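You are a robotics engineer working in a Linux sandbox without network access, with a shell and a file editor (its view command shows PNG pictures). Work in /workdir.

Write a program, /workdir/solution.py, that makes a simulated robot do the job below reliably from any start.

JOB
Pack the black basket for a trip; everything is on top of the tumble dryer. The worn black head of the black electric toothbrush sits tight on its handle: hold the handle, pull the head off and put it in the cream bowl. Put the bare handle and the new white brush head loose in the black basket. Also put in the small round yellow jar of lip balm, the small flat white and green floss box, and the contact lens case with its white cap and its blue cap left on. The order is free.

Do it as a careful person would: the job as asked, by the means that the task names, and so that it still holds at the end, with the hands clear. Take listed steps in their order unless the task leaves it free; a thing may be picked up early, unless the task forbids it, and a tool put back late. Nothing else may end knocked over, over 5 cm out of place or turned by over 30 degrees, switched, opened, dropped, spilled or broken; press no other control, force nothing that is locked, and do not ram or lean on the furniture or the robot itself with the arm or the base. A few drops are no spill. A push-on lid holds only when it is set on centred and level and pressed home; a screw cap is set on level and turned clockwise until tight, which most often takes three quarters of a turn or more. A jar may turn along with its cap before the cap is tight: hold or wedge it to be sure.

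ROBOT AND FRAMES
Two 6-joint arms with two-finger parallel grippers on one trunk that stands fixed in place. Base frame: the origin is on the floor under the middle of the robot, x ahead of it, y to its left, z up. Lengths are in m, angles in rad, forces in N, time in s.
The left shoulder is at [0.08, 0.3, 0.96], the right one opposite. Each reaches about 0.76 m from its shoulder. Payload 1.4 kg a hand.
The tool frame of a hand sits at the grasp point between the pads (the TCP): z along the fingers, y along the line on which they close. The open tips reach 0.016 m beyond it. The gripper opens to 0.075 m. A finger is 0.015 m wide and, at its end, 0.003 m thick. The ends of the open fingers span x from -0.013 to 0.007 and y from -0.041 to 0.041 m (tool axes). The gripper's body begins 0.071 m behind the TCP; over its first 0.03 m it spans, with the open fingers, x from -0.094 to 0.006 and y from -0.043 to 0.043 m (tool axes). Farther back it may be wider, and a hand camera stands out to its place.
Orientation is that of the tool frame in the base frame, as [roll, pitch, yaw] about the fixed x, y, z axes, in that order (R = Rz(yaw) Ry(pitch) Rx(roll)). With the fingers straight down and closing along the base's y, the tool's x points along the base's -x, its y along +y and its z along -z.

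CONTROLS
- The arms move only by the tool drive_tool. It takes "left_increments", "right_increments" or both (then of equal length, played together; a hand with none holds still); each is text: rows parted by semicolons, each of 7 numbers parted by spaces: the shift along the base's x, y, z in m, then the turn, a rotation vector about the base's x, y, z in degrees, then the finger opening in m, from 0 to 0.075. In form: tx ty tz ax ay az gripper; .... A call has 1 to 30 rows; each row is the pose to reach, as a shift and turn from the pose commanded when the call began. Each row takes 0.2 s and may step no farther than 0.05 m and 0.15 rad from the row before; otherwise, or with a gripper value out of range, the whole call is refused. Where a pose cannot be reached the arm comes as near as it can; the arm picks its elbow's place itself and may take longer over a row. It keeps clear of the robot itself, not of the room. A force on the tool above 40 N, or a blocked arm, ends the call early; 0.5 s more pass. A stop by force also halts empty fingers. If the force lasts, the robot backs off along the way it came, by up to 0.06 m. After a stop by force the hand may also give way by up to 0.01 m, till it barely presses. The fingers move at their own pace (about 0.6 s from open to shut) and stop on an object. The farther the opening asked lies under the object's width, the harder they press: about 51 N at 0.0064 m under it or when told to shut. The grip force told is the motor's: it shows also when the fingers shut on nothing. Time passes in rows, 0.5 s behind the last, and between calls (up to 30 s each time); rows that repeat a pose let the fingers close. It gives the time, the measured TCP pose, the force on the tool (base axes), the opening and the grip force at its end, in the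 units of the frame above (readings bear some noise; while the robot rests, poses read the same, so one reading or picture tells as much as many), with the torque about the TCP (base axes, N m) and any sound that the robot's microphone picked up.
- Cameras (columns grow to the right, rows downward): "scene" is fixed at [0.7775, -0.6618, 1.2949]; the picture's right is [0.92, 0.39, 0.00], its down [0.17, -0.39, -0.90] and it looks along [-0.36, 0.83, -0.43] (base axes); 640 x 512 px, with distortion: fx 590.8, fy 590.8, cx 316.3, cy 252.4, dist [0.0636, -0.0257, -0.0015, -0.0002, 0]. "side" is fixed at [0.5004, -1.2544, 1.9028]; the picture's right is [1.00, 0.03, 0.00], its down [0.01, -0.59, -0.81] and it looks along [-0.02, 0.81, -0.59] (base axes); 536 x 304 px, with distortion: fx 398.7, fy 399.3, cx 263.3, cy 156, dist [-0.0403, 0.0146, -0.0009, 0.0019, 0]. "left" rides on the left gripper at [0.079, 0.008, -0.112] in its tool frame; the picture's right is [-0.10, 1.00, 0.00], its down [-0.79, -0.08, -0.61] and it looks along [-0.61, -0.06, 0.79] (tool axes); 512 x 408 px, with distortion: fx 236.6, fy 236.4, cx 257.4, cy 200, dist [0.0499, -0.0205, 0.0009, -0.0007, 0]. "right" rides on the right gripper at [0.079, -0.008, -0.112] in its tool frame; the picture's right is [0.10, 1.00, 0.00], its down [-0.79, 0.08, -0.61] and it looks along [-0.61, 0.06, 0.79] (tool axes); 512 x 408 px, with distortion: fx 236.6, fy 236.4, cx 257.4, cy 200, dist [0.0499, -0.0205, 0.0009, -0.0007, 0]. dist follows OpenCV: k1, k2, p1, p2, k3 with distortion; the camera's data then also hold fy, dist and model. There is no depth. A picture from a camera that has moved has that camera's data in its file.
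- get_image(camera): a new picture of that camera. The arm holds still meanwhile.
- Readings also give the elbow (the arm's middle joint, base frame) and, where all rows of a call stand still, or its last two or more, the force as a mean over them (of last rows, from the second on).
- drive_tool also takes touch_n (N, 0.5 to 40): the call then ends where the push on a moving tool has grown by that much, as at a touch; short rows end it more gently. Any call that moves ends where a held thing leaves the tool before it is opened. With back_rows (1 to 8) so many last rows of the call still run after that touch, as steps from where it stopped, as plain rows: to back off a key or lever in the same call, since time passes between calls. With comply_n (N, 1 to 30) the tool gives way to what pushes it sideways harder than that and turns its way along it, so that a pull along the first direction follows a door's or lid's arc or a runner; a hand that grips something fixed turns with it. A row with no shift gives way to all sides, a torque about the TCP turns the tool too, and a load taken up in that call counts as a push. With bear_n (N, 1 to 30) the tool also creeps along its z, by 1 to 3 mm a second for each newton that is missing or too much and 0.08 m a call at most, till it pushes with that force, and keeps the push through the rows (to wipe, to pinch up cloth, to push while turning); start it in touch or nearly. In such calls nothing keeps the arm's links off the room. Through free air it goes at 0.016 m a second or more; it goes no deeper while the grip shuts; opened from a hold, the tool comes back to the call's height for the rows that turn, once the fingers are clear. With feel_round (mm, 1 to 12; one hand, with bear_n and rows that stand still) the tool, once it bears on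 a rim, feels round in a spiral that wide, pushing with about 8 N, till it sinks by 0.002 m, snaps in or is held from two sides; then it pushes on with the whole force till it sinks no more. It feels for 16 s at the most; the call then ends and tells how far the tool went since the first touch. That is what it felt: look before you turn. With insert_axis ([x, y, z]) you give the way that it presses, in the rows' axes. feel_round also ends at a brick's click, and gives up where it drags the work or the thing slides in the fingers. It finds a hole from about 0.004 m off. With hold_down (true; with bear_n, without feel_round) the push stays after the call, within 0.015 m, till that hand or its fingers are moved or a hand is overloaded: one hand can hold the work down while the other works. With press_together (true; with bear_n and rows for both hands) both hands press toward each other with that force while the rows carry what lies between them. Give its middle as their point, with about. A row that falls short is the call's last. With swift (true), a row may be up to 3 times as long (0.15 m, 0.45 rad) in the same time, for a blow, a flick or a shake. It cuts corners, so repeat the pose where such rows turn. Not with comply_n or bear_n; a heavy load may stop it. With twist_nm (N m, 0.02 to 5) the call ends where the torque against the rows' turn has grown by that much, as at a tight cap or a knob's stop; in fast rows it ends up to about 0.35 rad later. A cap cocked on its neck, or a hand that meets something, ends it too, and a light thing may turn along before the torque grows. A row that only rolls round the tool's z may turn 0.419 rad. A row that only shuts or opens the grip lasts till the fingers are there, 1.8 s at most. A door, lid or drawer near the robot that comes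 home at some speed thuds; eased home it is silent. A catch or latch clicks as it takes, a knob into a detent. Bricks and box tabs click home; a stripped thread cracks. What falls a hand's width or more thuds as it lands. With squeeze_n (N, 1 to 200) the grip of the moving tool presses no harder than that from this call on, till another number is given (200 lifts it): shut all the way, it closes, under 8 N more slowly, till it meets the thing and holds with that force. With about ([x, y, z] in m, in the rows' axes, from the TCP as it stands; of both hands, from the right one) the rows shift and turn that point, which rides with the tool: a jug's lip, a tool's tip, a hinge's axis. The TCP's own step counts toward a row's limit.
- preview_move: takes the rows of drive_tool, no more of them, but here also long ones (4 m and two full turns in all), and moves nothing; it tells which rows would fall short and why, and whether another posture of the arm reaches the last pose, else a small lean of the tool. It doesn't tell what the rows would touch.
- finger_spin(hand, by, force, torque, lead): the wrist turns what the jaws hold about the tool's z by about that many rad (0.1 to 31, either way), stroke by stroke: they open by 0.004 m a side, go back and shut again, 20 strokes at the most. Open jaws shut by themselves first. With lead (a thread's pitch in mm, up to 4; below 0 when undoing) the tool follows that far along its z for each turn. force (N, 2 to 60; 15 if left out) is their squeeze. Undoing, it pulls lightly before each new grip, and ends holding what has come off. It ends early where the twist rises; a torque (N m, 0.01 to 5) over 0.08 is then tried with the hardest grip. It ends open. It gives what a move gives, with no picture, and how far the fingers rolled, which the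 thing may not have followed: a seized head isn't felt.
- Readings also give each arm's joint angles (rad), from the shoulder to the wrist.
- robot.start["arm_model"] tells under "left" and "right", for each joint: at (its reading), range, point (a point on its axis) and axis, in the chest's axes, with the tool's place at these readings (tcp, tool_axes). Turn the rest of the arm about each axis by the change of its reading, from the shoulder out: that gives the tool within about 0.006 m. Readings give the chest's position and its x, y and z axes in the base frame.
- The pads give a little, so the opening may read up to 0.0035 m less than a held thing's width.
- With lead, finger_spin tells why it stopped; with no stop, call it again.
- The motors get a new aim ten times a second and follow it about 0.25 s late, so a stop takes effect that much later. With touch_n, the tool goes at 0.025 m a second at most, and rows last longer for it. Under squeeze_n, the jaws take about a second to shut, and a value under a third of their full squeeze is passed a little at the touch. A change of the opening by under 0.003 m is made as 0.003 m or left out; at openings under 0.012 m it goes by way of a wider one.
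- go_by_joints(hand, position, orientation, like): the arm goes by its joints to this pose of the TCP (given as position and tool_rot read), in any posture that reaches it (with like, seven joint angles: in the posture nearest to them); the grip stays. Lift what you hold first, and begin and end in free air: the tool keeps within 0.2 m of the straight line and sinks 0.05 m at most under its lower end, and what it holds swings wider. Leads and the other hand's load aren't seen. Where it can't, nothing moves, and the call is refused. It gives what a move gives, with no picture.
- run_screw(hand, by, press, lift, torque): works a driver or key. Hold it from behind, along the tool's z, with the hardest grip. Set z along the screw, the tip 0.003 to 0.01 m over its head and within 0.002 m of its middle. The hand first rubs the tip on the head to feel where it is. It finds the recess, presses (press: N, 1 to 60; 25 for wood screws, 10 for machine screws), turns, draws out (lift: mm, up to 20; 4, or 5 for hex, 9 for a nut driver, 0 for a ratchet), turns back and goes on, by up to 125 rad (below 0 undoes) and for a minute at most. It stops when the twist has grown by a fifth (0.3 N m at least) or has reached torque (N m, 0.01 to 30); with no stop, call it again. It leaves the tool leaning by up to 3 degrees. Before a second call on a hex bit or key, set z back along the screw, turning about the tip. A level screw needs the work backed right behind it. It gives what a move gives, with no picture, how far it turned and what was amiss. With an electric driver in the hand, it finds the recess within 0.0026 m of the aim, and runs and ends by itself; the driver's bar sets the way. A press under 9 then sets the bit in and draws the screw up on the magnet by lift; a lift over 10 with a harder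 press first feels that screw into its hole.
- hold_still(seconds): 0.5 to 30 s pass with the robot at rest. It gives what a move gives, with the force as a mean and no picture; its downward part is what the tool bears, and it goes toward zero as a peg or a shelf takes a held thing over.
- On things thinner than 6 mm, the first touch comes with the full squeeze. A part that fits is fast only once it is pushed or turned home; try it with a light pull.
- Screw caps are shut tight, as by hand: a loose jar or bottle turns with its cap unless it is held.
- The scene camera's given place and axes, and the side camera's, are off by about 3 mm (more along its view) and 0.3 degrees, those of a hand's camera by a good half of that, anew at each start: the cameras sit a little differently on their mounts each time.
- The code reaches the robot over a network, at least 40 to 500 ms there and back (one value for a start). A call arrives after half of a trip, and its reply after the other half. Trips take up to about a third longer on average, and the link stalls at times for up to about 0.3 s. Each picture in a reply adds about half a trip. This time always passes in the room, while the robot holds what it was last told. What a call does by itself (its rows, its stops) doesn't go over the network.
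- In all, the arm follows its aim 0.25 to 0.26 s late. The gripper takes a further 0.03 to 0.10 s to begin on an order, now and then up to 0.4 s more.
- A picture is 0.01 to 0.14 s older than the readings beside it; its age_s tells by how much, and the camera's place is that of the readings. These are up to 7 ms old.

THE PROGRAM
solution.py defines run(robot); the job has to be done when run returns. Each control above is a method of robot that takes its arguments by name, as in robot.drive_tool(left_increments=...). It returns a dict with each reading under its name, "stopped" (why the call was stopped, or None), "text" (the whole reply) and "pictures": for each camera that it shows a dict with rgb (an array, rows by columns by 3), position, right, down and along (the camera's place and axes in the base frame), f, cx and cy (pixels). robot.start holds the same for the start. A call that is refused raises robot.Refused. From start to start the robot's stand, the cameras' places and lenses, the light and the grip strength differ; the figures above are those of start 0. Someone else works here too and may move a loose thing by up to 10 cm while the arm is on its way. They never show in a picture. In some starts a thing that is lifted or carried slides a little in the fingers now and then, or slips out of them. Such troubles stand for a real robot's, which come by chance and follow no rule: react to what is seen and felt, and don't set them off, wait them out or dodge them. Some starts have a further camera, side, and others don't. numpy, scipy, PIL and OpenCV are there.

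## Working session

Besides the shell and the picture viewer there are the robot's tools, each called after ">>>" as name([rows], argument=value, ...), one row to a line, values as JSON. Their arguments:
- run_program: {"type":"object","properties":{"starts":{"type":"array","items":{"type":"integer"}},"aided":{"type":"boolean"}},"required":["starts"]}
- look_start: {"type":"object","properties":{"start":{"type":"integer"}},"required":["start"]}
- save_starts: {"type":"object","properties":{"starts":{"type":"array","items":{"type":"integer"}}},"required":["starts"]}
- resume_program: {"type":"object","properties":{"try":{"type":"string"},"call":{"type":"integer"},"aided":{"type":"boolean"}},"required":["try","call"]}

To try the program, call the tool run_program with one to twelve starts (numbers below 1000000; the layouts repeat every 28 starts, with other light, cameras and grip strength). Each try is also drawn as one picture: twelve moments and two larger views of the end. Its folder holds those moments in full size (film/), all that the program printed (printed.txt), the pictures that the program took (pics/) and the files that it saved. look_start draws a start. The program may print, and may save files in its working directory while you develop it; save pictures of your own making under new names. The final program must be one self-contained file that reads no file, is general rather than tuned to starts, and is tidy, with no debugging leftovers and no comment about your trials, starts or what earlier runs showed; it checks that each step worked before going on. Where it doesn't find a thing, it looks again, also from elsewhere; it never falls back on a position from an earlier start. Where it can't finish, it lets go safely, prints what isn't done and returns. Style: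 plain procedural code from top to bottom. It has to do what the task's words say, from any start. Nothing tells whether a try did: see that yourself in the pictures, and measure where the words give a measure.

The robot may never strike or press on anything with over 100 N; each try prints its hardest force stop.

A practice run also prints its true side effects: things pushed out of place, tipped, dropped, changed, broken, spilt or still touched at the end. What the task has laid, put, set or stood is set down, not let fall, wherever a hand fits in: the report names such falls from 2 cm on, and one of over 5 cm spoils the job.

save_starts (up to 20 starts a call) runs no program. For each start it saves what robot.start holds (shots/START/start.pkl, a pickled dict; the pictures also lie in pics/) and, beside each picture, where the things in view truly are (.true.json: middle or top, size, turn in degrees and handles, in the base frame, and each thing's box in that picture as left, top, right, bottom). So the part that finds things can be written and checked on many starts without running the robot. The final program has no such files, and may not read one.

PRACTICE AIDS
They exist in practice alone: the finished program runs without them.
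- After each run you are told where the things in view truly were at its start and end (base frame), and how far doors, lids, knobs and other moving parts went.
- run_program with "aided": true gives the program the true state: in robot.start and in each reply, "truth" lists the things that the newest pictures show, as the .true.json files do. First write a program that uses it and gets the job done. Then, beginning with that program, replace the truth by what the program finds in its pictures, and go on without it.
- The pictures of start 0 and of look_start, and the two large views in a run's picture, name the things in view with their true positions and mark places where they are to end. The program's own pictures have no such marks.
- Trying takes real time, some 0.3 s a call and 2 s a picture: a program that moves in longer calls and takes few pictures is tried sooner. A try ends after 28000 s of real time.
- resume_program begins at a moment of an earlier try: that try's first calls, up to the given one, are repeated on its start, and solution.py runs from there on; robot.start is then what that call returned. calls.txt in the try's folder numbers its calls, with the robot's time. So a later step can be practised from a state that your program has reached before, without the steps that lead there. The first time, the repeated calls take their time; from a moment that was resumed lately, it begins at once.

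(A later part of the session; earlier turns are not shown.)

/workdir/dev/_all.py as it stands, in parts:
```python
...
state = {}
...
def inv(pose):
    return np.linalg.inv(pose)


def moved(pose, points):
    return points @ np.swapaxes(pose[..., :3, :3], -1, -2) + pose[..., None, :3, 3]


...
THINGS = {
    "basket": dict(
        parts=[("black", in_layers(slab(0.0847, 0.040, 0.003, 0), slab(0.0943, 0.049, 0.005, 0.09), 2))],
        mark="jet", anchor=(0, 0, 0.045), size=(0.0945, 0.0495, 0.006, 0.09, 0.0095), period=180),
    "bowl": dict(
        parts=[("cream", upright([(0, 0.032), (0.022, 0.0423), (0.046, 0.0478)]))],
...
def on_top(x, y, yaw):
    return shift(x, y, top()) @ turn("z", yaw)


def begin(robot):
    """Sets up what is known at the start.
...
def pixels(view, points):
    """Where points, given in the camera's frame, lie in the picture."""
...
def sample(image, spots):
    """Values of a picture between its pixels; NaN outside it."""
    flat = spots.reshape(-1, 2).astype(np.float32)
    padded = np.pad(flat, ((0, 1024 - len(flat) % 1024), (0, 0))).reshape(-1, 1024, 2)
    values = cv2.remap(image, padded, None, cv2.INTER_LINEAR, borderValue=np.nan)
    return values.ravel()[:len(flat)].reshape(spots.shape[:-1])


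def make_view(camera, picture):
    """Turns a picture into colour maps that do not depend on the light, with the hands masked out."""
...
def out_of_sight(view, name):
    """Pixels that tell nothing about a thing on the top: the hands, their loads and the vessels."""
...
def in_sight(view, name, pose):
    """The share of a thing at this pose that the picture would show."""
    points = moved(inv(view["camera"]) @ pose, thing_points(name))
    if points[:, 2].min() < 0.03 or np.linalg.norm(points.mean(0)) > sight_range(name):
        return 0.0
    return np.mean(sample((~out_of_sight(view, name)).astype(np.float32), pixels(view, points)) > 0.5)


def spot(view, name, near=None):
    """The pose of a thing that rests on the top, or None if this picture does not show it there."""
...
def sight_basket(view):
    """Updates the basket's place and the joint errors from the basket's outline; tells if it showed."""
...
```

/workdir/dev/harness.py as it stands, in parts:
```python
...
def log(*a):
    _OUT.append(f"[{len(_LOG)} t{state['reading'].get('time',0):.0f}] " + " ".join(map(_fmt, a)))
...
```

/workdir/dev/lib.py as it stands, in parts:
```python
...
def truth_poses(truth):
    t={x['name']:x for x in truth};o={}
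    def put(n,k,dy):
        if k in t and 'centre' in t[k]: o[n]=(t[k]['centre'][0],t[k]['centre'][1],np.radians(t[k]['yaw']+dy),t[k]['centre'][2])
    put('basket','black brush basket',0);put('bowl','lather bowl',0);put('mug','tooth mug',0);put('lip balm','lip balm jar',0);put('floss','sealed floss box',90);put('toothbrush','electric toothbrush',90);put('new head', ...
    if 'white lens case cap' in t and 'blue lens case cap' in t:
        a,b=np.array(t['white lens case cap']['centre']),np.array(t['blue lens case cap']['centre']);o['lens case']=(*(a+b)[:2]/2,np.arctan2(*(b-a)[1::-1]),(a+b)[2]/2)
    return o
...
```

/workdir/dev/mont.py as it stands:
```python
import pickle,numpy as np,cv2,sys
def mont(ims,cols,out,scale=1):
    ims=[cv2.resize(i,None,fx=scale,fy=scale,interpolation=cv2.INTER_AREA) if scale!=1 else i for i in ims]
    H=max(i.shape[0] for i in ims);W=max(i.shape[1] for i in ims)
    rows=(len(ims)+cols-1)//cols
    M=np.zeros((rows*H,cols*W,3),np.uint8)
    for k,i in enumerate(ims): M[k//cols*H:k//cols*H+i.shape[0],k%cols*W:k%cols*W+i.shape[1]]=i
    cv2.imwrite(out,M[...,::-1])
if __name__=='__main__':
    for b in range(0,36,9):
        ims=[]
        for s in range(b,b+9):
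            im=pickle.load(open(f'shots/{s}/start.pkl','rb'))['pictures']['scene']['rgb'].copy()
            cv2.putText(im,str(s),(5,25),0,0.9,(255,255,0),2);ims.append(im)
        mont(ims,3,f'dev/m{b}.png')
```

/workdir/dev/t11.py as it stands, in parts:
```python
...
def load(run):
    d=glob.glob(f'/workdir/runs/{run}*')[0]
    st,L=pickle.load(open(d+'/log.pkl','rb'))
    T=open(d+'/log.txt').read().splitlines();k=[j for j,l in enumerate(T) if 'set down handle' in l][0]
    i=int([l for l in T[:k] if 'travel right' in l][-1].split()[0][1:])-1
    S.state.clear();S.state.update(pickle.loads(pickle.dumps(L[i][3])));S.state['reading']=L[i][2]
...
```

View /workdir/dev/v.png

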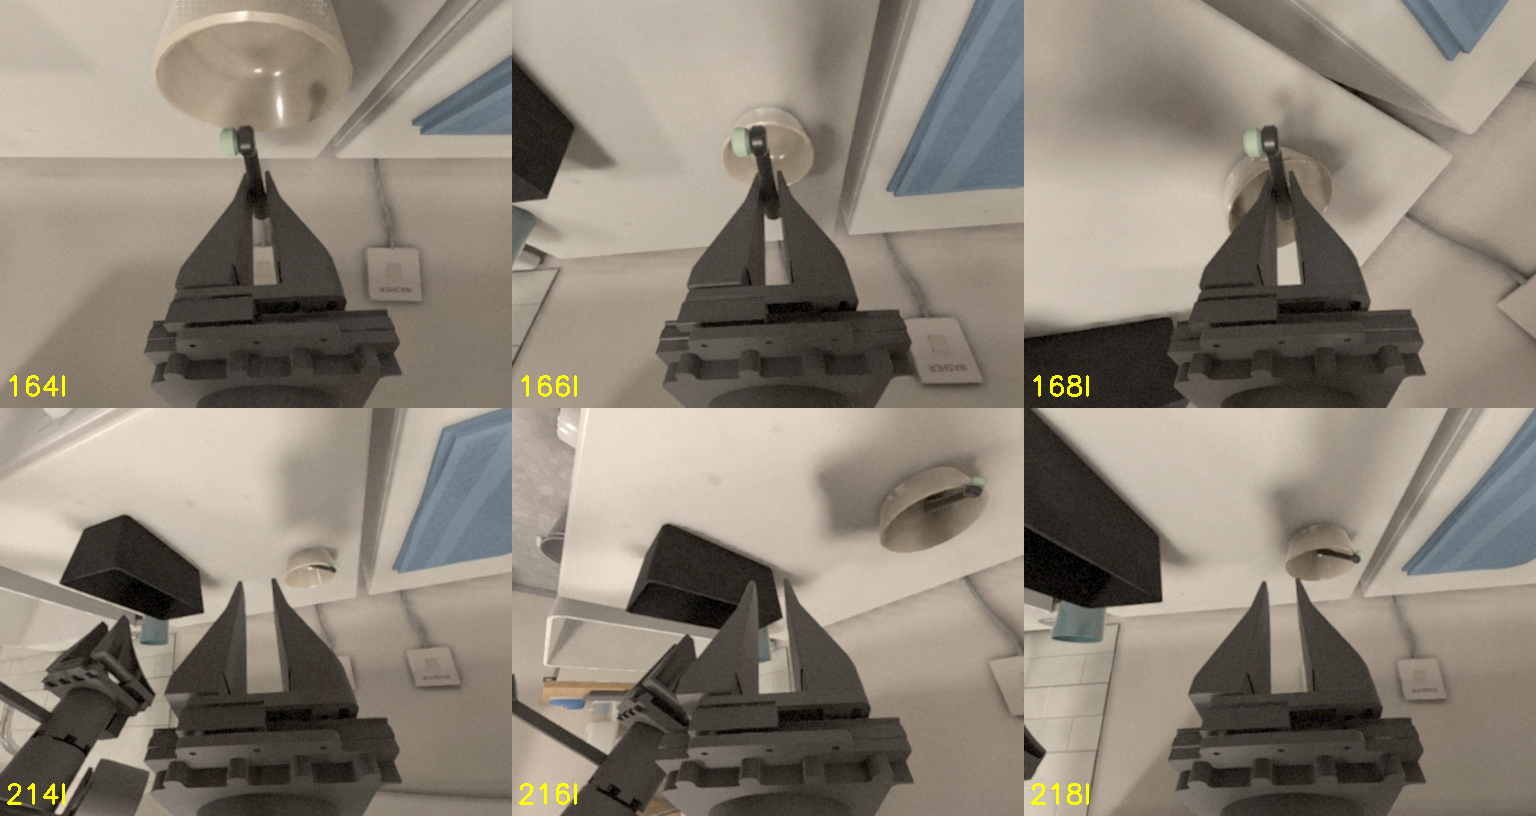

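```bash
cd /workdir && python - <<'E'
import glob,re
tot={};bad=[]
for f in sorted(glob.glob('runs/02[4-7]_*/log.txt')):
    for l in open(f):
        if ' look ' not in l: continue
        for m in re.finditer(r'(?<!\|)\|(\w[\w ]*?) (-?\d+),(-?\d+)',l):
            n=m.group(1);x,y=int(m.group(2)),int(m.group(3))
            tot[n]=tot.get(n,0)+1
            if (x*x+y*y)**.5>40: bad.append((f[5:16],l.split(']')[0],l.split()[3],n,x,y))
print(tot)
for b in bad: print(b)
E
cat dev/harness.py | head -80
```

```text
{'baske': 1044, 'bowl': 493, 'floss': 145, 'tooth': 292, 'mug': 378, 'lip b': 143, 'lens ': 199, 'new h': 255, 'handl': 6, 'worn ': 2}
('024_start46', '[3 t4', 'left', 'bowl', 37, -16)
('024_start49', '[3 t5', 'left', 'bowl', 52, -12)
('024_start51', '[44 t75', 'right', 'new h', 66, -13)
('024_start52', '[3 t4', 'left', 'new h', -133, 344)
('024_start52', '[96 t141', 'left', 'new h', -133, 354)
('025_start49', '[3 t5', 'left', 'bowl', 53, -12)
('025_start54', '[215 t368', 'left', 'bowl', -65, -16)
('025_start58', '[210 t287', 'left', 'bowl', -65, -30)
('025_start58', '[212 t290', 'left', 'bowl', -67, -2)
('026_start1/', '[102 t180', 'left', 'mug', 18, -41)
('027_start70', '[216 t324', 'left', 'bowl', -76, -17)
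('027_start70', '[218 t327', 'left', 'bowl', -74, -17)
('027_start72', '[5 t8', 'left', 'floss', 46, -7)
('027_start73', '[216 t344', 'left', 'bowl', -79, -23)
('027_start73', '[218 t348', 'left', 'bowl', -72, -7)


# ---- development harness
import pickle as _pk, time as _tm, traceback as _tb
_LOG = []
_OUT = []
def _fmt(v):
    if isinstance(v, (float, np.floating)): return f"{v:.4g}" if abs(v) > 1 else f"{v:.4f}"
    if isinstance(v, np.ndarray):
        if v.shape == (4, 4):
            R = v[:3, :3]
            return f"<{v[0,3]:.3f},{v[1,3]:.3f},{v[2,3]:.3f}|{np.degrees(np.arctan2(-R[0,1],R[1,1])):.0f},{np.degrees(np.arctan2(-R[2,0],-R[2,2])):.0f},{np.degrees(np.arcsin(R[2,1])):.0f}>" if R[2,2] < 0.3 else f"({v[0,3]:.3f},{v[1,3]:.3f},{v[2,3]:.3f}|{np.degrees(heading(v)):.0f},t{np.degrees(np.arccos(min(R[2,2],1))):.0f})"
        return np.array2string(v.round(4), separator=',', suppress_small=True, max_line_width=300).replace(' ', '')
    return str(v)
def log(*a):
    _OUT.append(f"[{len(_LOG)} t{state['reading'].get('time',0):.0f}] " + " ".join(map(_fmt, a)))
class _Wrap:
    def __init__(s, r): s.r = r; s.start = r.start; s.Refused = r.Refused; s.truth = r.start.get('truth')
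    def __getattr__(s, n):
        f = getattr(s.r, n)
        def g(**k):
            o = f(**k)
            snap = {key: _pk.loads(_pk.dumps(state[key])) for key in state if key not in ('robot', 'trace', 'views')}
            _LOG.append((n, k, o, snap))
            if o.get('stopped'): log('STOP', o['stopped'][11:75])
            if 'heard' in o['text']: log('HEARD', [l for l in o['text'].splitlines() if 'heard' in l][0])
            if 'out of reach' in o['text'] or 'fell short' in o['text']: log('SHORT', [l for l in o['text'].splitlines() if 'out of reach' in l or 'fell short' in l][0][:120])
            if 'truth' in o: s.truth = o['truth']
            return o
        return g
def truth(name):
    return next((t for t in state['robot'].truth or [] if t['name'] == name and 'centre' in t), None)
_run = run
def run(robot):
    t0 = _tm.process_time()
    try:
        _run(_Wrap(robot))
    except Exception:
        print(_tb.format_exc()[-900:]); _OUT.append(_tb.format_exc())
    _OUT.append(f"cpu {_tm.process_time()-t0:.0f}")
    open('log.txt', 'w').write("\n".join(_OUT) + "\n")
    _pk.dump((robot.start, _LOG), open('log.pkl', 'wb'))
_NAMES = {'basket': ('black brush basket', 0), 'bowl': ('lather bowl', 0), 'mug': ('tooth mug', 0), 'lip balm': ('lip balm jar', 0), 'floss': ('sealed floss box', 90), 'toothbrush': ('electric toothbrush', 90), 'handle': ('electric toothbrush', 90), 'new head': ('new brush head', 180), 'worn head': ('worn brush head', 90), 'lens case': ('contact lens case', 0)}
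def errors(view):
    o = ''
    for n in view['seen']:
        t = truth(_NAMES[n][0]); P = state['places'][n]
        o += f" |{n[:5]}"
        if t: o += f" {(P[0,3]-t['centre'][0])*1e3:.0f},{(P[1,3]-t['centre'][1])*1e3:.0f}" + (f",{(np.degrees(heading(P))-t['yaw']-_NAMES[n][1]+180)%360-180:.0f}" if THINGS[n]['period'] else '')
    for h, (n, g) in state['held'].items():
        t = truth(_NAMES[n][0]); P = tool_pose(h) @ g @ shift(0, 0, middle_of(n)[2])
        if t: o += f" ||held {n[:5]} {(P[0,3]-t['centre'][0])*1e3:.0f},{(P[1,3]-t['centre'][1])*1e3:.0f},{(P[2,3]-t['centre'][2])*1e3:.0f} y{(np.degrees(heading(P))-t['yaw']-_NAMES[n][1]+180)%360-180:.0f} t{np.degrees(np.arccos(min(P[2,2],1))):.0f}/{t['tilt']} foot{t['foot_top_z'][0]}"
    return o

def peek(hand):
    state['robot'].get_image(camera=hand)
    log('peek', hand, errors(dict(seen=[n for n in state['places'] if n in ('basket', 'bowl')])))
```

```bash
cd /workdir/dev && cat v2.py lib.py | head -90
```

```text
from lib import *
S.log=lambda *a:0
np.set_printoptions(suppress=True,linewidth=160,precision=2)
ims=[]
for arg in sys.argv[1:]:
    run,i,name=arg.split(':');i=int(i)
    st,L=pickle.load(open(glob.glob(f'/workdir/runs/{run}*/log.pkl')[0],'rb'))
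    S.begin(types.SimpleNamespace(start=st));n,k,o,sn=L[i-1];S.state.update(sn);h=k['camera']
    v=S.make_view(h,o['pictures'][h]);S.state['trace']=[];ok=S.sight_basket(v)
    if ok: v['seen'].append('basket')
    known=S.state['places'].get(name);poses=[]
    if name!='basket':
        S.state['trace']=[];E=S.spot(v,name,known) if known is not None else None
        if E is None: E=S.spot(v,name)
        tr=sorted(S.state['trace'],key=lambda t:-t[-1])[:2];poses=[(name,S.on_top(*t[1])) for t in tr[:1]]
        print(arg,'found' if E is not None else 'MISS','share %.2f'%(S.in_sight(v,name,known) if known is not None else -1),*[t[1:] for t in tr])
    else: print(arg,ok,S.state['trace']);poses=[(name,known)]
    im=show(v,poses,1.0);hid=S.out_of_sight(v,name);im[hid&~cv2.erode(hid.astype(np.uint8),np.ones((3,3))).astype(bool)]=(0,255,255)
    ims.append(im)
mont(ims,3,'/workdir/dev/v.png')
import glob,types,pickle,numpy as np,cv2,sys,time
src=''.join(open(f).read() for f in sorted(glob.glob('/workdir/src/[0-9]_*.py')))
open('/workdir/dev/_all.py','w').write(src)
sys.path.insert(0,'/workdir/dev')
import _all as S
from mont import mont
def truth_poses(truth):
    t={x['name']:x for x in truth};o={}
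    def put(n,k,dy):
        if k in t and 'centre' in t[k]: o[n]=(t[k]['centre'][0],t[k]['centre'][1],np.radians(t[k]['yaw']+dy),t[k]['centre'][2])
    put('basket','black brush basket',0);put('bowl','lather bowl',0);put('mug','tooth mug',0);put('lip balm','lip balm jar',0);put('floss','sealed floss box',90);put('toothbrush','electric toothbrush',90);put('new head','new brush head',180);put('worn head','worn brush head',90)
    if 'white lens case cap' in t and 'blue lens case cap' in t:
        a,b=np.array(t['white lens case cap']['centre']),np.array(t['blue lens case cap']['centre']);o['lens case']=(*(a+b)[:2]/2,np.arctan2(*(b-a)[1::-1]),(a+b)[2]/2)
    return o
def show(view,poses,k=1.5,g=.7,col=(255,0,0)):
    im=cv2.resize((255*(view['lens']['rgb']/255.)**g).astype(np.uint8),None,fx=k,fy=k,interpolation=cv2.INTER_CUBIC)
    for n,T in poses:
        rel=S.inv(view['camera'])@T;p,_,_=S.outline(view,n,rel,3)
        for u in (S.pixels(view,S.moved(rel,p))+.5)*k: cv2.circle(im,(int(u[0]),int(u[1])),1,col,-1)
    return im
```

```bash
cd /workdir/dev && python v2.py 027_start73:216:bowl 027_start73:218:bowl 027_start70:216:bowl 027_start70:218:bowl 025_start58:210:bowl 025_start54:215:bowl
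```

```text
027_start73:216:bowl found share 1.00 (array([0.6 , 0.28, 0.  ]), array([0.98]), array([1.]), array([-0.08,  0.  ]), np.float64(0.9389641191622223)) (array([0.52, 0.25, 0.  ]), array([0.67]), array([1.]), array([0.33, 0.  ]), np.float64(0.8301649490992228))
027_start73:218:bowl found share 1.00 (array([0.53, 0.27, 0.  ]), array([0.68]), array([1.]), array([0.21, 0.  ]), np.float64(0.7870166707824875)) (array([0.54, 0.27, 0.  ]), array([0.65]), array([1.]), array([0.2, 0. ]), np.float64(0.746348121586968))
027_start70:216:bowl found share 1.00 (array([0.52, 0.25, 0.  ]), array([0.75]), array([1.]), array([0.29, 0.  ]), np.float64(0.9017222113204453)) (array([0.59, 0.27, 0.  ]), array([0.96]), array([1.]), array([-0.27,  0.  ]), np.float64(0.8243620339192842))
027_start70:218:bowl found share 1.00 (array([0.52, 0.25, 0.  ]), array([0.62]), array([1.]), array([0.07, 0.  ]), np.float64(0.6552016126072925)) (array([0.51, 0.26, 0.  ]), array([0.63]), array([1.]), array([0.05, 0.  ]), np.float64(0.6548723799666178))
025_start58:210:bowl found share 1.00 (array([0.6 , 0.27, 0.  ]), array([0.97]), array([1.]), array([-0.27,  0.  ]), np.float64(0.8313175401789077)) (array([ 0.53,  0.24, -0.  ]), array([0.71]), array([1.]), array([0.17, 0.  ]), np.float64(0.7934273171304452))
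025_start54:215:bowl found share 1.00 (array([0.61, 0.26, 0.  ]), array([0.96]), array([1.]), array([-0.09,  0.  ]), np.float64(0.9092988264694642)) (array([0.61, 0.26, 0.  ]), array([0.96]), array([1.]), array([-0.09,  0.  ]), np.float64(0.9086477649345827))
```

View /workdir/dev/v.png

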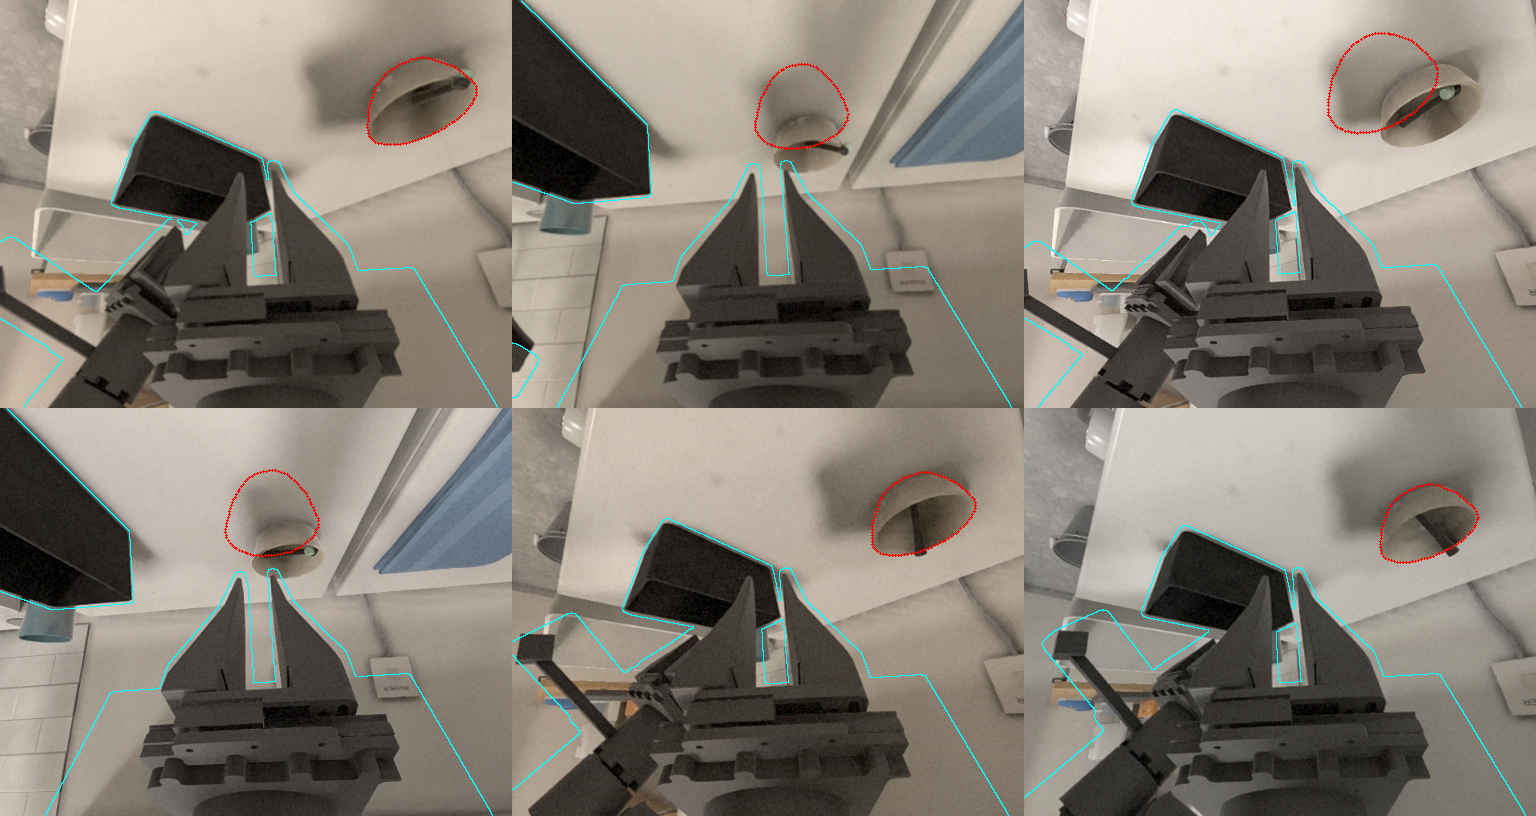

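```bash
cd /workdir/dev && cat > t20.py <<'E'
from lib import *
S.log=lambda *a:0
out=[]
for d in sorted(sum([glob.glob(f'/workdir/runs/{r}*/log.pkl') for r in sys.argv[2:]],[])):
    st,L=pickle.load(open(d,'rb'))
    S.begin(types.SimpleNamespace(start=st))
    tb=None
    for i,(n,k,o,sn) in enumerate(L):
        t=truth_poses(o.get('truth',[])).get('bowl')
        if t: tb=t
        if n!='get_image' or tb is None: continue
        S.state.update(sn);h=k['camera']
        v=S.make_view(h,o['pictures'][h])
        if S.sight_basket(v): v['seen'].append('basket')
        T=S.on_top(tb[0],tb[1],0)
        share=S.in_sight(v,'bowl',T)
        known=S.state['places'].get('bowl')
        hid=S.out_of_sight(v,'bowl')
        for mode in ('near','all'):
            if mode=='near' and (known is None or S.in_sight(v,'bowl',known)<=0.3): continue
            S.state['trace']=[]
            S.spot(v,'bowl',known if mode=='near' else None)
            for _,p,q,vis,sg,sc in S.state['trace']:
                rel=S.inv(v['camera'])@S.on_top(*p)
                px=S.pixels(v,S.moved(rel,S.THINGS['bowl']['signs'][0][1]))
                f=lambda im:S.sample(np.where(hid,np.nan,im).astype(np.float32),px)
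                c=f(v['colours']['cream']);l=f(v['light']);m=f(v['marks']['cream'])
                out.append(dict(run=d.split('/')[3],i=i+1,mode=mode,err=np.hypot(p[0]-tb[0],p[1]-tb[1]),q=q[0],vis=vis[0],sg=sg[0],sc=sc,share=share,c=c,l=l,m=m,inside='worn head' in S.state['packed'],dist=np.linalg.norm(rel[:3,3])))
pickle.dump(out,open(sys.argv[1],'wb'))
E
(timeout 570 python t20.py /tmp/b1.pkl 027_start6 024_start4 & timeout 570 python t20.py /tmp/b2.pkl 027_start7 025_ ; wait); ls -la /tmp/b?.pkl
```

```text
-rw-r--r-- 1 agent agent 3619047 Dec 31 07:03 /tmp/b1.pkl
-rw-r--r-- 1 agent agent 4281956 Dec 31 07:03 /tmp/b2.pkl
```

```bash
cd /workdir/dev && cat > t21.py <<'E'
import pickle,numpy as np,warnings
warnings.simplefilter('ignore')
import matplotlib; matplotlib.use('Agg'); import matplotlib.pyplot as plt
E
python -c "import matplotlib" 2>&1; cat > t21.py <<'E'
import pickle,numpy as np,warnings
warnings.simplefilter('ignore')
R=pickle.load(open('/tmp/b1.pkl','rb'))+pickle.load(open('/tmp/b2.pkl','rb'))
np.set_printoptions(precision=2,suppress=True,linewidth=170)
# best per picture/mode/class
B={}
for r in R:
    cls='true' if r['err']<0.035 else 'false' if r['err']>0.05 else None
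    if cls is None or r['i']<9: continue
    if r['vis']<(0.55 if r['mode']=='all' else .25) or r['q']<0.6: continue
    r['med']=np.nanmedian(r['c']);r['hi']=np.nanpercentile(r['c'],75);r['lmed']=np.nanmedian(r['l'])
    k=(r['run'],r['i'],r['mode'],cls)
    if k not in B or r['q']>B[k]['q']: B[k]=r
P=[0,1,5,25,50,75,95,99,100]
for mode in('near','all'):
  for cls in('true','false'):
    for inside in (False,True):
        X=[r for k,r in B.items() if k[2:]==(mode,cls) and r['inside']==inside]
        if not X: continue
        print(mode,cls,'inside' if inside else 'empty',len(X),'sign ok',sum(r['sg']>=0 for r in X))
        for f in('q','sg','med','hi','lmed'):
            print('   ',f,np.nanpercentile([r[f] for r in X],P))
print('false that pass')
for k,r in B.items():
    if k[3]=='false' and r['sg']>=0: 
        t=B.get(k[:3]+('true',))
        print(k[:3],r['inside'],np.array([r['err'],r['q'],r['vis'],r['sg'],r['med'],r['lmed'],r['share']]),'| true',None if t is None else np.array([t['q'],t['sg'],t['med'],t['lmed']]))
E
python t21.py | head -150
```

```text
Traceback (most recent call last):
  File "<string>", line 1, in <module>
    import matplotlib
ModuleNotFoundError: No module named 'matplotlib'
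near true empty 356 sign ok 314
    q [0.61 0.65 0.73 0.9  0.95 0.98 1.   1.   1.  ]
    sg [-0.65 -0.45 -0.28  0.    0.04  0.25  0.34  0.35  0.35]
    med [0.64 0.96 1.59 2.81 3.6  4.03 4.54 4.82 4.89]
    hi [1.16 1.81 2.13 3.13 3.89 4.31 4.76 5.02 5.26]
    lmed [0.18 0.21 0.4  0.77 0.9  1.03 1.29 1.36 1.42]
near true inside 200 sign ok 150
    q [0.61 0.71 0.79 0.92 0.96 0.98 1.   1.   1.  ]
    sg [-0.63 -0.49 -0.21 -0.    0.01  0.17  0.34  0.35  0.35]
    med [0.96 1.36 2.01 3.   3.44 3.88 4.25 4.64 4.9 ]
    hi [1.67 1.95 2.84 3.49 3.91 4.2  4.55 4.78 5.  ]
    lmed [0.24 0.25 0.34 0.57 0.76 0.84 1.04 1.13 1.86]
near false empty 2 sign ok 1
    q [0.67 0.67 0.68 0.71 0.75 0.79 0.82 0.83 0.83]
    sg [-0.25 -0.24 -0.22 -0.1   0.05  0.2   0.32  0.34  0.35]
    med [0.14 0.17 0.3  0.94 1.74 2.55 3.19 3.32 3.35]
    hi [2.7  2.71 2.74 2.9  3.09 3.29 3.44 3.48 3.48]
    lmed [0.67 0.67 0.68 0.73 0.8  0.86 0.91 0.92 0.92]
near false inside 4 sign ok 2
    q [0.63 0.63 0.63 0.64 0.66 0.69 0.71 0.72 0.72]
    sg [-0.06 -0.06 -0.05 -0.03  0.09  0.2   0.21  0.21  0.21]
    med [1.91 1.94 2.09 2.83 3.24 3.35 3.38 3.38 3.38]
    hi [3.53 3.54 3.59 3.85 4.   4.1  4.24 4.26 4.27]
    lmed [0.45 0.45 0.46 0.47 0.48 0.49 0.5  0.5  0.5 ]
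all true empty 192 sign ok 161
    q [0.6  0.61 0.64 0.84 0.93 0.96 0.98 1.   1.  ]
    sg [-1.   -1.   -1.    0.09  0.21  0.31  0.35  0.35  0.35]
    med [-0.12  0.52  2.06  3.    3.59  4.09  4.52  4.68  4.8 ]
    hi [1.17 1.85 2.54 3.26 3.93 4.36 4.75 4.89 5.24]
    lmed [0.2  0.29 0.52 0.72 0.87 0.98 1.18 1.26 1.33]
all true inside 159 sign ok 97
    q [0.6  0.62 0.66 0.9  0.95 0.97 1.   1.   1.  ]
    sg [-1.   -1.   -1.   -0.07  0.07  0.18  0.28  0.35  0.35]
    med [1.36 1.74 2.25 3.   3.46 3.87 4.2  4.58 4.9 ]
    hi [1.71 2.41 2.9  3.55 3.93 4.24 4.65 4.89 5.04]
    lmed [0.26 0.28 0.35 0.58 0.74 0.84 0.97 1.05 1.15]
all false empty 149 sign ok 41
    q [0.6  0.6  0.6  0.63 0.71 0.8  0.91 0.96 0.98]
    sg [-1.   -1.   -1.   -0.62 -0.35  0.01  0.31  0.35  0.35]
    med [-11.79 -11.46  -7.61   1.01   1.61   2.6    3.37   4.07   4.16]
    hi [-9.22 -8.94 -2.67  1.37  2.03  3.01  4.1   8.47 18.08]
    lmed [0.15 0.18 0.44 0.54 0.75 0.99 1.17 1.24 1.33]
all false inside 74 sign ok 40
    q [0.6  0.6  0.61 0.65 0.72 0.83 0.97 1.   1.  ]
    sg [-1.   -1.   -1.   -0.42  0.1   0.32  0.35  0.35  0.35]
    med [-0.49 -0.36  0.74  1.46  2.3   3.45  4.11  4.27  4.37]
    hi [-0.37 -0.24  1.14  1.93  3.03  3.67  4.2   4.38  4.47]
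    lmed [0.39 0.39 0.4  0.49 0.65 0.77 0.93 0.99 1.02]
false that pass
('024_start46', 130, 'all') False [0.32 0.61 0.64 0.01 1.94 0.71 0.  ] | true None
('024_start46', 193, 'all') True [0.06 0.88 0.86 0.35 3.34 0.88 0.7 ] | true [0.9  0.35 3.7  0.88]
('024_start47', 17, 'all') False [0.09 0.8  0.72 0.16 2.83 0.45 1.  ] | true [0.96 0.31 4.31 0.8 ]
('024_start47', 181, 'all') True [0.07 0.82 1.   0.35 4.09 0.77 1.  ] | true [0.92 0.35 4.08 0.77]
('024_start47', 208, 'all') True [0.11 0.71 1.   0.24 2.21 0.39 0.88] | true [0.97 0.09 4.16 0.6 ]
('024_start47', 210, 'all') True [0.09 0.77 1.   0.26 2.51 0.39 1.  ] | true [0.99 0.15 3.43 0.81]
('024_start48', 104, 'all') False [0.08 0.61 0.68 0.04 4.12 0.77 0.54] | true None
('024_start48', 183, 'all') True [0.12 0.74 0.65 0.35 3.87 0.76 0.44] | true None
('024_start48', 189, 'all') True [0.25 0.91 0.56 0.35 2.98 0.75 0.44] | true None
('024_start48', 196, 'all') True [0.08 0.67 0.59 0.11 1.87 0.48 0.52] | true None
('024_start49', 149, 'all') False [0.2  0.8  1.   0.27 2.26 0.89 1.  ] | true [0.93 0.29 3.02 0.98]
('024_start49', 194, 'all') True [0.07 0.84 0.88 0.34 3.47 0.89 0.68] | true [0.82 0.35 3.87 0.88]
('027_start62', 141, 'all') False [0.1  0.81 1.   0.14 2.98 1.   1.  ] | true [0.76 0.35 3.26 0.84]
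('027_start62', 147, 'near') False [0.05 0.83 1.   0.35 3.35 0.92 1.  ] | true None
('027_start62', 147, 'all') False [0.09 0.89 1.   0.35 3.34 0.93 1.  ] | true [0.68 0.35 3.34 0.92]
('027_start62', 190, 'all') True [0.06 1.   0.72 0.33 3.47 0.86 0.66] | true [0.9  0.35 4.02 0.83]
('027_start63', 181, 'all') True [0.05 0.88 1.   0.35 4.05 0.79 1.  ] | true None
('027_start63', 187, 'all') True [0.14 0.76 1.   0.18 3.2  0.93 1.  ] | true [0.88 0.34 3.75 0.88]
('027_start64', 165, 'all') False [0.12 0.79 0.76 0.23 2.66 1.02 0.6 ] | true None
('027_start64', 171, 'all') False [0.08 0.88 0.71 0.28 2.85 1.24 0.6 ] | true [0.95 0.35 2.92 1.12]
('027_start64', 215, 'all') True [0.07 0.93 0.71 0.35 3.69 0.84 0.64] | true None
('027_start65', 17, 'all') False [0.09 0.74 0.73 0.26 2.79 0.44 1.  ] | true [0.95 0.31 4.68 0.6 ]
('027_start65', 111, 'all') False [0.08 0.61 1.   0.01 3.39 0.8  1.  ] | true [0.98 0.1  3.27 0.92]
('027_start66', 137, 'all') False [0.09 0.98 0.64 0.25 2.83 1.14 0.52] | true [0.96 0.28 2.68 1.08]
('027_start66', 143, 'all') False [0.1  0.84 0.81 0.16 2.48 1.21 0.62] | true None
('027_start66', 188, 'all') True [0.05 0.89 1.   0.35 3.52 0.77 1.  ] | true None
('027_start66', 208, 'all') True [0.1  0.62 1.   0.34 2.19 0.42 0.88] | true [0.88 0.16 3.9  0.61]
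('027_start66', 210, 'all') True [0.09 0.78 1.   0.26 2.34 0.44 1.  ] | true [1.   0.2  3.63 0.74]
('027_start67', 143, 'all') False [0.06 0.88 0.93 0.01 2.48 1.14 0.9 ] | true [0.88 0.02 2.71 1.14]
('027_start68', 138, 'all') False [0.06 0.86 0.93 0.08 2.78 1.1  0.9 ] | true [0.69 0.16 2.86 1.09]
('027_start68', 144, 'all') False [0.09 0.84 1.   0.35 2.98 1.03 0.92] | true [0.94 0.35 3.09 0.97]
('027_start69', 17, 'all') False [0.09 0.66 0.67 0.2  2.76 0.47 1.  ] | true [0.97 0.29 3.55 0.82]
('027_start69', 205, 'all') True [0.1  0.65 1.   0.34 2.43 0.43 0.88] | true [0.69 0.21 4.21 0.39]
('027_start69', 207, 'all') True [0.09 0.78 1.   0.3  2.73 0.41 1.  ] | true [0.99 0.11 3.13 0.73]
('025_start49', 17, 'all') False [0.09 0.65 0.79 0.34 3.3  0.44 1.  ] | true [0.88 0.3  4.51 0.7 ]
('025_start49', 177, 'all') False [0.16 0.93 0.64 0.35 3.31 0.87 0.52] | true None
('025_start52', 139, 'all') False [0.1  0.73 0.88 0.26 2.29 0.84 0.66] | true [0.97 0.06 3.12 1.08]
('025_start52', 145, 'all') False [0.1  0.75 0.99 0.2  2.3  0.94 0.78] | true [0.93 0.09 3.03 1.16]
('025_start52', 183, 'all') True [0.08 0.89 0.95 0.35 3.96 0.72 0.84] | true [0.94 0.35 4.12 0.7 ]
('025_start52', 189, 'all') True [0.05 0.93 0.67 0.19 3.18 0.93 0.66] | true [0.92 0.31 3.48 0.9 ]
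('025_start54', 143, 'all') False [0.14 0.91 0.6  0.35 3.16 1.09 0.6 ] | true None
('025_start54', 149, 'all') False [0.12 0.98 0.64 0.35 3.16 1.07 0.6 ] | true None
('025_start54', 215, 'all') True [0.07 0.65 1.   0.02 2.03 0.44 1.  ] | true [ 0.96 -0.09  3.81  0.37]
('025_start55', 107, 'all') False [0.08 0.63 0.73 0.08 3.83 0.76 0.84] | true [0.91 0.09 3.71 0.99]
('025_start55', 140, 'all') False [0.09 0.86 0.75 0.   2.7  1.17 0.68] | true None
('025_start55', 146, 'all') False [0.09 0.79 1.   0.1  2.74 1.16 0.84] | true None
('025_start55', 183, 'all') True [0.15 0.8  1.   0.35 3.55 0.75 1.  ] | true None
('025_start55', 189, 'all') True [0.22 0.73 1.   0.35 3.79 0.68 1.  ] | true None
('025_start55', 210, 'all') True [0.1  0.76 1.   0.22 2.23 0.39 0.88] | true [0.97 0.09 4.03 0.68]
('025_start55', 212, 'all') True [0.08 0.65 1.   0.24 2.33 0.41 1.  ] | true [0.99 0.19 3.23 0.85]
('025_start56', 143, 'all') False [0.08 0.77 0.95 0.03 2.54 1.12 1.  ] | true [0.95 0.32 3.02 1.03]
('025_start56', 187, 'all') True [0.17 0.97 0.68 0.16 3.03 0.73 0.54] | true None
('025_start57', 17, 'all') False [0.1  0.61 0.68 0.03 1.92 0.47 1.  ] | true [0.96 0.32 4.02 0.84]
('025_start58', 17, 'all') False [0.09 0.79 0.68 0.15 3.   0.44 1.  ] | true [0.96 0.29 4.54 0.63]
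('025_start58', 183, 'all') True [0.07 0.92 0.62 0.35 4.37 0.77 0.54] | true None
('025_start58', 210, 'all') True [0.07 0.71 1.   0.17 2.5  0.42 1.  ] | true [ 0.68 -0.21  4.57  0.28]
('025_start58', 212, 'near') True [0.07 0.72 1.   0.2  3.34 0.48 0.92] | true None
('025_start58', 212, 'all') True [0.07 0.72 1.   0.2  3.34 0.48 0.92] | true [0.93 0.13 3.62 0.46]
('025_start59', 138, 'all') False [0.1  0.79 1.   0.07 2.47 1.04 1.  ] | true [0.93 0.13 2.82 1.08]
('025_start59', 144, 'all') False [0.05 0.86 1.   0.35 3.2  0.94 1.  ] | true [0.98 0.35 3.23 0.93]
('025_start60', 105, 'all') False [0.08 0.62 0.59 0.24 4.02 0.76 0.76] | true [0.96 0.17 3.56 0.93]
('025_start60', 226, 'all') True [0.09 0.61 1.   0.09 1.95 0.42 1.  ] | true [0.96 0.25 3.59 0.83]
('025_start61', 139, 'all') False [0.07 0.9  0.66 0.16 2.76 1.13 0.68] | true [0.82 0.15 2.65 1.14]
('025_start61', 182, 'all') True [0.08 0.92 0.66 0.3  3.15 0.89 0.5 ] | true None
('027_start70', 107, 'all') False [0.09 0.65 0.69 0.06 3.32 0.75 0.48] | true None
('027_start70', 141, 'all') False [0.13 0.82 1.   0.19 2.81 1.11 0.84] | true [0.81 0.21 2.99 1.12]
('027_start70', 147, 'all') False [0.06 0.85 1.   0.33 2.73 1.13 0.94] | true [0.83 0.35 2.75 1.09]
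('027_start70', 195, 'all') True [0.08 0.97 0.65 0.21 3.7  0.88 0.48] | true None
('027_start70', 216, 'all') True [0.08 0.75 1.   0.29 2.33 0.44 1.  ] | true [ 0.65 -0.18  4.25  0.29]
('027_start70', 218, 'all') True [0.09 0.63 1.   0.05 1.93 0.51 0.96] | true [ 0.89 -0.06  4.05  0.36]
('027_start71', 139, 'all') False [0.07 0.92 0.69 0.1  2.89 1.13 0.62] | true [0.77 0.16 2.86 1.13]
('027_start71', 145, 'all') False [0.06 0.85 0.76 0.05 2.78 1.23 0.74] | true [0.74 0.17 2.83 1.2 ]
('027_start71', 182, 'all') True [0.06 0.8  0.83 0.35 4.11 0.71 0.68] | true None
('027_start71', 188, 'all') True [0.09 0.91 0.69 0.28 3.74 0.95 0.56] | true [ 0.62 -1.    4.09  0.74]
('027_start72', 17, 'all') False [0.09 0.7  0.78 0.19 3.15 0.44 1.  ] | true [0.97 0.29 3.57 0.72]
('027_start72', 189, 'all') True [0.05 0.84 1.   0.35 3.17 0.76 1.  ] | true None
('027_start72', 212, 'all') True [0.09 0.77 1.   0.28 2.95 0.41 1.  ] | true [0.98 0.08 2.81 0.87]
('027_start73', 105, 'all') False [0.08 0.63 0.72 0.01 3.83 0.7  0.54] | true None
('027_start73', 139, 'all') False [0.05 0.8  0.84 0.11 3.01 1.13 0.8 ] | true [0.72 0.21 3.1  1.12]
('027_start73', 145, 'all') False [0.18 0.81 1.   0.23 2.59 1.06 0.9 ] | true [0.87 0.33 3.22 1.01]
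('027_start73', 195, 'all') True [0.14 0.93 0.94 0.34 3.83 0.79 0.68] | true None
('027_start73', 216, 'all') True [0.08 0.67 1.   0.33 2.28 0.41 1.  ] | true [ 0.67 -0.05  4.48  0.33]
('027_start73', 218, 'near') True [0.07 0.68 1.   0.21 3.14 0.45 0.94] | true None
('027_start73', 218, 'all') True [0.07 0.68 1.   0.21 3.14 0.45 0.94] | true [0.95 0.19 4.   0.41]
```

```bash
cd /workdir/dev && python v2.py 027_start73:164:bowl 027_start73:166:bowl 027_start73:168:bowl 027_start73:175:bowl 027_start73:182:bowl 027_start73:148:bowl; python - <<'E'
from lib import *
st,L=pickle.load(open('/workdir/runs/027_start73/log.pkl','rb'))
for i,(n,k,o,sn) in enumerate(L):
    if n=='get_image':
        t=truth_poses(o.get('truth',[])).get('bowl');P=sn['places'].get('bowl')
        print(i+1,k['camera'],None if t is None else np.round(t[:2],3),None if P is None else P[:2,3].round(3),np.degrees(sn['estimate'][:6]).round(1))
E
```

```text
027_start73:164:bowl MISS share 0.74 (array([ 0.61,  0.28, -0.  ]), array([0.55]), array([0.68]), array([0.22, 0.  ]), np.float64(0.6094499768962149)) (array([0.63, 0.31, 0.  ]), array([0.67]), array([0.89]), array([-0.25,  0.  ]), np.float64(0.522735891171413))
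027_start73:166:bowl found share 0.68 (array([0.59, 0.3 , 0.  ]), array([0.7]), array([0.67]), array([0.35, 0.  ]), np.float64(0.8043144327247114)) (array([0.6, 0.3, 0. ]), array([0.59]), array([0.69]), array([0.35, 0.  ]), np.float64(0.7132056570822193))
027_start73:168:bowl MISS share 0.68 (array([ 0.6 ,  0.31, -0.  ]), array([0.56]), array([0.59]), array([0.22, 0.  ]), np.float64(0.598363093157946)) (array([ 0.59,  0.3 , -0.  ]), array([0.6]), array([0.64]), array([0, 0]), np.float64(0.5331818181818181))
027_start73:175:bowl MISS share 0.66 (array([0.59, 0.3 , 0.  ]), array([0.54]), array([0.7]), array([0, 0]), np.float64(0.49154070246798215)) (array([ 0.58,  0.31, -0.  ]), array([0.4]), array([0.75]), array([0, 0]), np.float64(0.36518349240489306))
027_start73:182:bowl found share 0.78 (array([ 0.6 ,  0.28, -0.  ]), array([0.75]), array([0.65]), array([0, 0]), np.float64(0.6684067709006332)) (array([ 0.59,  0.3 , -0.  ]), array([0.64]), array([0.75]), array([-0.07,  0.  ]), np.float64(0.5545966786660236))
027_start73:148:bowl MISS share 0.00 (array([0.44, 0.36, 0.  ]), array([0.73]), array([0.58]), array([-0.03,  0.  ]), np.float64(0.6205942963500578)) (array([ 0.42,  0.36, -0.  ]), array([0.52]), array([0.55]), array([-0.21,  0.  ]), np.float64(0.346884041428566))
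3 left [0.6  0.27] None [0. 0. 0. 0. 0. 0.]
5 left [0.6  0.27] [0.613 0.279] [ 0.1  1.  -0.9  1.2  0.3  0.6]
7 left [0.6  0.27] [0.608 0.265] [-0.2  1.  -1.3  1.8 -0.9 -2. ]
10 right [0.6  0.27] [0.615 0.269] [ 0.   1.4 -1.6  2.1 -0.5 -1.9]
12 right [0.6  0.27] [0.615 0.269] [-0.5  1.1 -1.3  1.8 -0.5 -2.2]
14 right [0.6  0.27] [0.615 0.269] [-0.6  0.9 -1.2  2.  -0.5 -2.2]
17 left [0.6  0.27] [0.615 0.269] [-0.7  0.9 -1.2  2.  -0.5 -2.2]
22 left [0.6  0.27] [0.611 0.275] [-0.8  1.  -1.4  2.3 -0.7 -2.2]
25 left [0.6  0.27] [0.611 0.275] [-0.8  1.  -1.4  2.3 -0.7 -2.2]
32 left [0.6  0.27] [0.611 0.275] [-1.3  1.5 -1.8  2.6 -0.9 -3.3]
39 left [0.6  0.27] [0.611 0.275] [-1.3  1.5 -1.8  2.6 -0.9 -3.3]
42 right [0.6  0.27] [0.611 0.275] [-1.3  1.5 -1.8  2.6 -0.9 -3.3]
47 right [0.6  0.27] [0.611 0.275] [-1.2  1.6 -1.9  2.7 -0.9 -3.4]
50 right [0.6  0.27] [0.611 0.275] [-1.2  1.6 -1.9  2.7 -0.9 -3.4]
57 right [0.6  0.27] [0.611 0.275] [-1.3  1.7 -1.9  2.7 -0.9 -3.5]
64 right [0.6  0.27] [0.611 0.275] [-1.3  1.7 -1.9  2.7 -0.9 -3.5]
67 right [0.6  0.27] [0.611 0.275] [-1.3  1.7 -1.9  2.7 -0.9 -3.5]
72 right [0.6  0.27] [0.611 0.275] [-1.3  1.6 -1.9  2.6 -0.9 -3.4]
75 right [0.6  0.27] [0.611 0.275] [-1.3  1.6 -1.9  2.6 -0.9 -3.4]
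81 right [0.6  0.27] [0.607 0.279] [-1.3  1.6 -1.8  2.5 -0.9 -3.4]
88 right [0.6  0.27] [0.607 0.279] [-1.3  1.6 -1.8  2.5 -0.9 -3.4]
90 right [0.6  0.27] [0.607 0.279] [-1.3  1.6 -1.8  2.5 -0.9 -3.4]
95 right [0.6  0.27] [0.607 0.279] [-1.2  1.6 -1.7  2.5 -0.9 -3.3]
98 right [0.6  0.27] [0.607 0.279] [-1.2  1.6 -1.7  2.5 -0.9 -3.3]
105 right [0.6  0.27] [0.604 0.271] [-1.2  1.6 -1.7  2.5 -0.9 -3.3]
112 right [0.6  0.27] [0.604 0.271] [-1.2  1.6 -1.7  2.5 -0.9 -3.3]
115 left [0.6  0.27] [0.604 0.271] [-1.2  1.6 -1.7  2.5 -0.9 -3.3]
120 left [0.6  0.27] [0.618 0.282] [-1.1  1.5 -1.3  2.3 -1.  -3.3]
128 right [0.6  0.27] [0.618 0.282] [-1.1  1.5 -1.3  2.3 -1.  -3.3]
139 right [0.6  0.27] [0.618 0.282] [-1.1  1.5 -1.3  2.3 -1.  -3.3]
145 right [0.6  0.27] [0.618 0.282] [-1.1  1.5 -1.3  2.3 -1.  -3.3]
148 left [0.6  0.27] [0.618 0.282] [-1.1  1.5 -1.3  2.3 -1.  -3.3]
153 left [0.6  0.27] [0.618 0.282] [-1.3  1.5 -1.3  2.  -1.1 -3. ]
164 left [0.6  0.27] [0.618 0.282] [-1.3  1.5 -1.3  2.  -1.1 -3. ]
166 left [0.6  0.27] [0.618 0.282] [-1.3  1.5 -1.3  2.  -1.1 -3. ]
168 left [0.6  0.27] [0.594 0.302] [-1.3  1.  -0.9  2.1 -1.2 -2.7]
175 left [0.6   0.273] [0.594 0.302] [-1.3  1.  -0.9  2.1 -1.2 -2.7]
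182 left [0.601 0.276] [0.594 0.302] [-1.3  1.  -0.9  2.1 -1.2 -2.7]
189 right [0.601 0.276] [0.594 0.302] [-1.3  1.  -0.9  2.1 -1.2 -2.7]
195 right [0.601 0.276] [0.594 0.302] [-1.3  1.  -0.9  2.1 -1.2 -2.7]
198 right [0.601 0.276] [0.594 0.302] [-1.3  1.  -0.9  2.1 -1.2 -2.7]
205 right [0.601 0.276] [0.604 0.279] [-1.3  0.9 -0.9  2.1 -1.3 -2.7]
212 right [0.601 0.276] [0.604 0.279] [-1.3  0.9 -0.9  2.1 -1.3 -2.7]
214 left [0.601 0.276] [0.604 0.279] [-1.3  0.9 -0.9  2.1 -1.3 -2.7]
216 left [0.601 0.276] [0.609 0.279] [-1.3  0.8 -0.6  2.2 -1.3 -2.8]
218 left [0.601 0.276] [0.522 0.253] [-1.4  0.8 -0.7  2.1 -1.3 -2.8]
221 right [0.601 0.276] [0.529 0.269] [-1.3  0.8 -0.6  2.  -1.3 -2.8]
223 right [0.601 0.276] [0.529 0.269] [-1.5  0.8 -0.5  2.  -1.3 -2.9]
225 right [0.601 0.276] [0.529 0.269] [-1.6  0.8 -0.6  2.  -1.3 -2.9]
```

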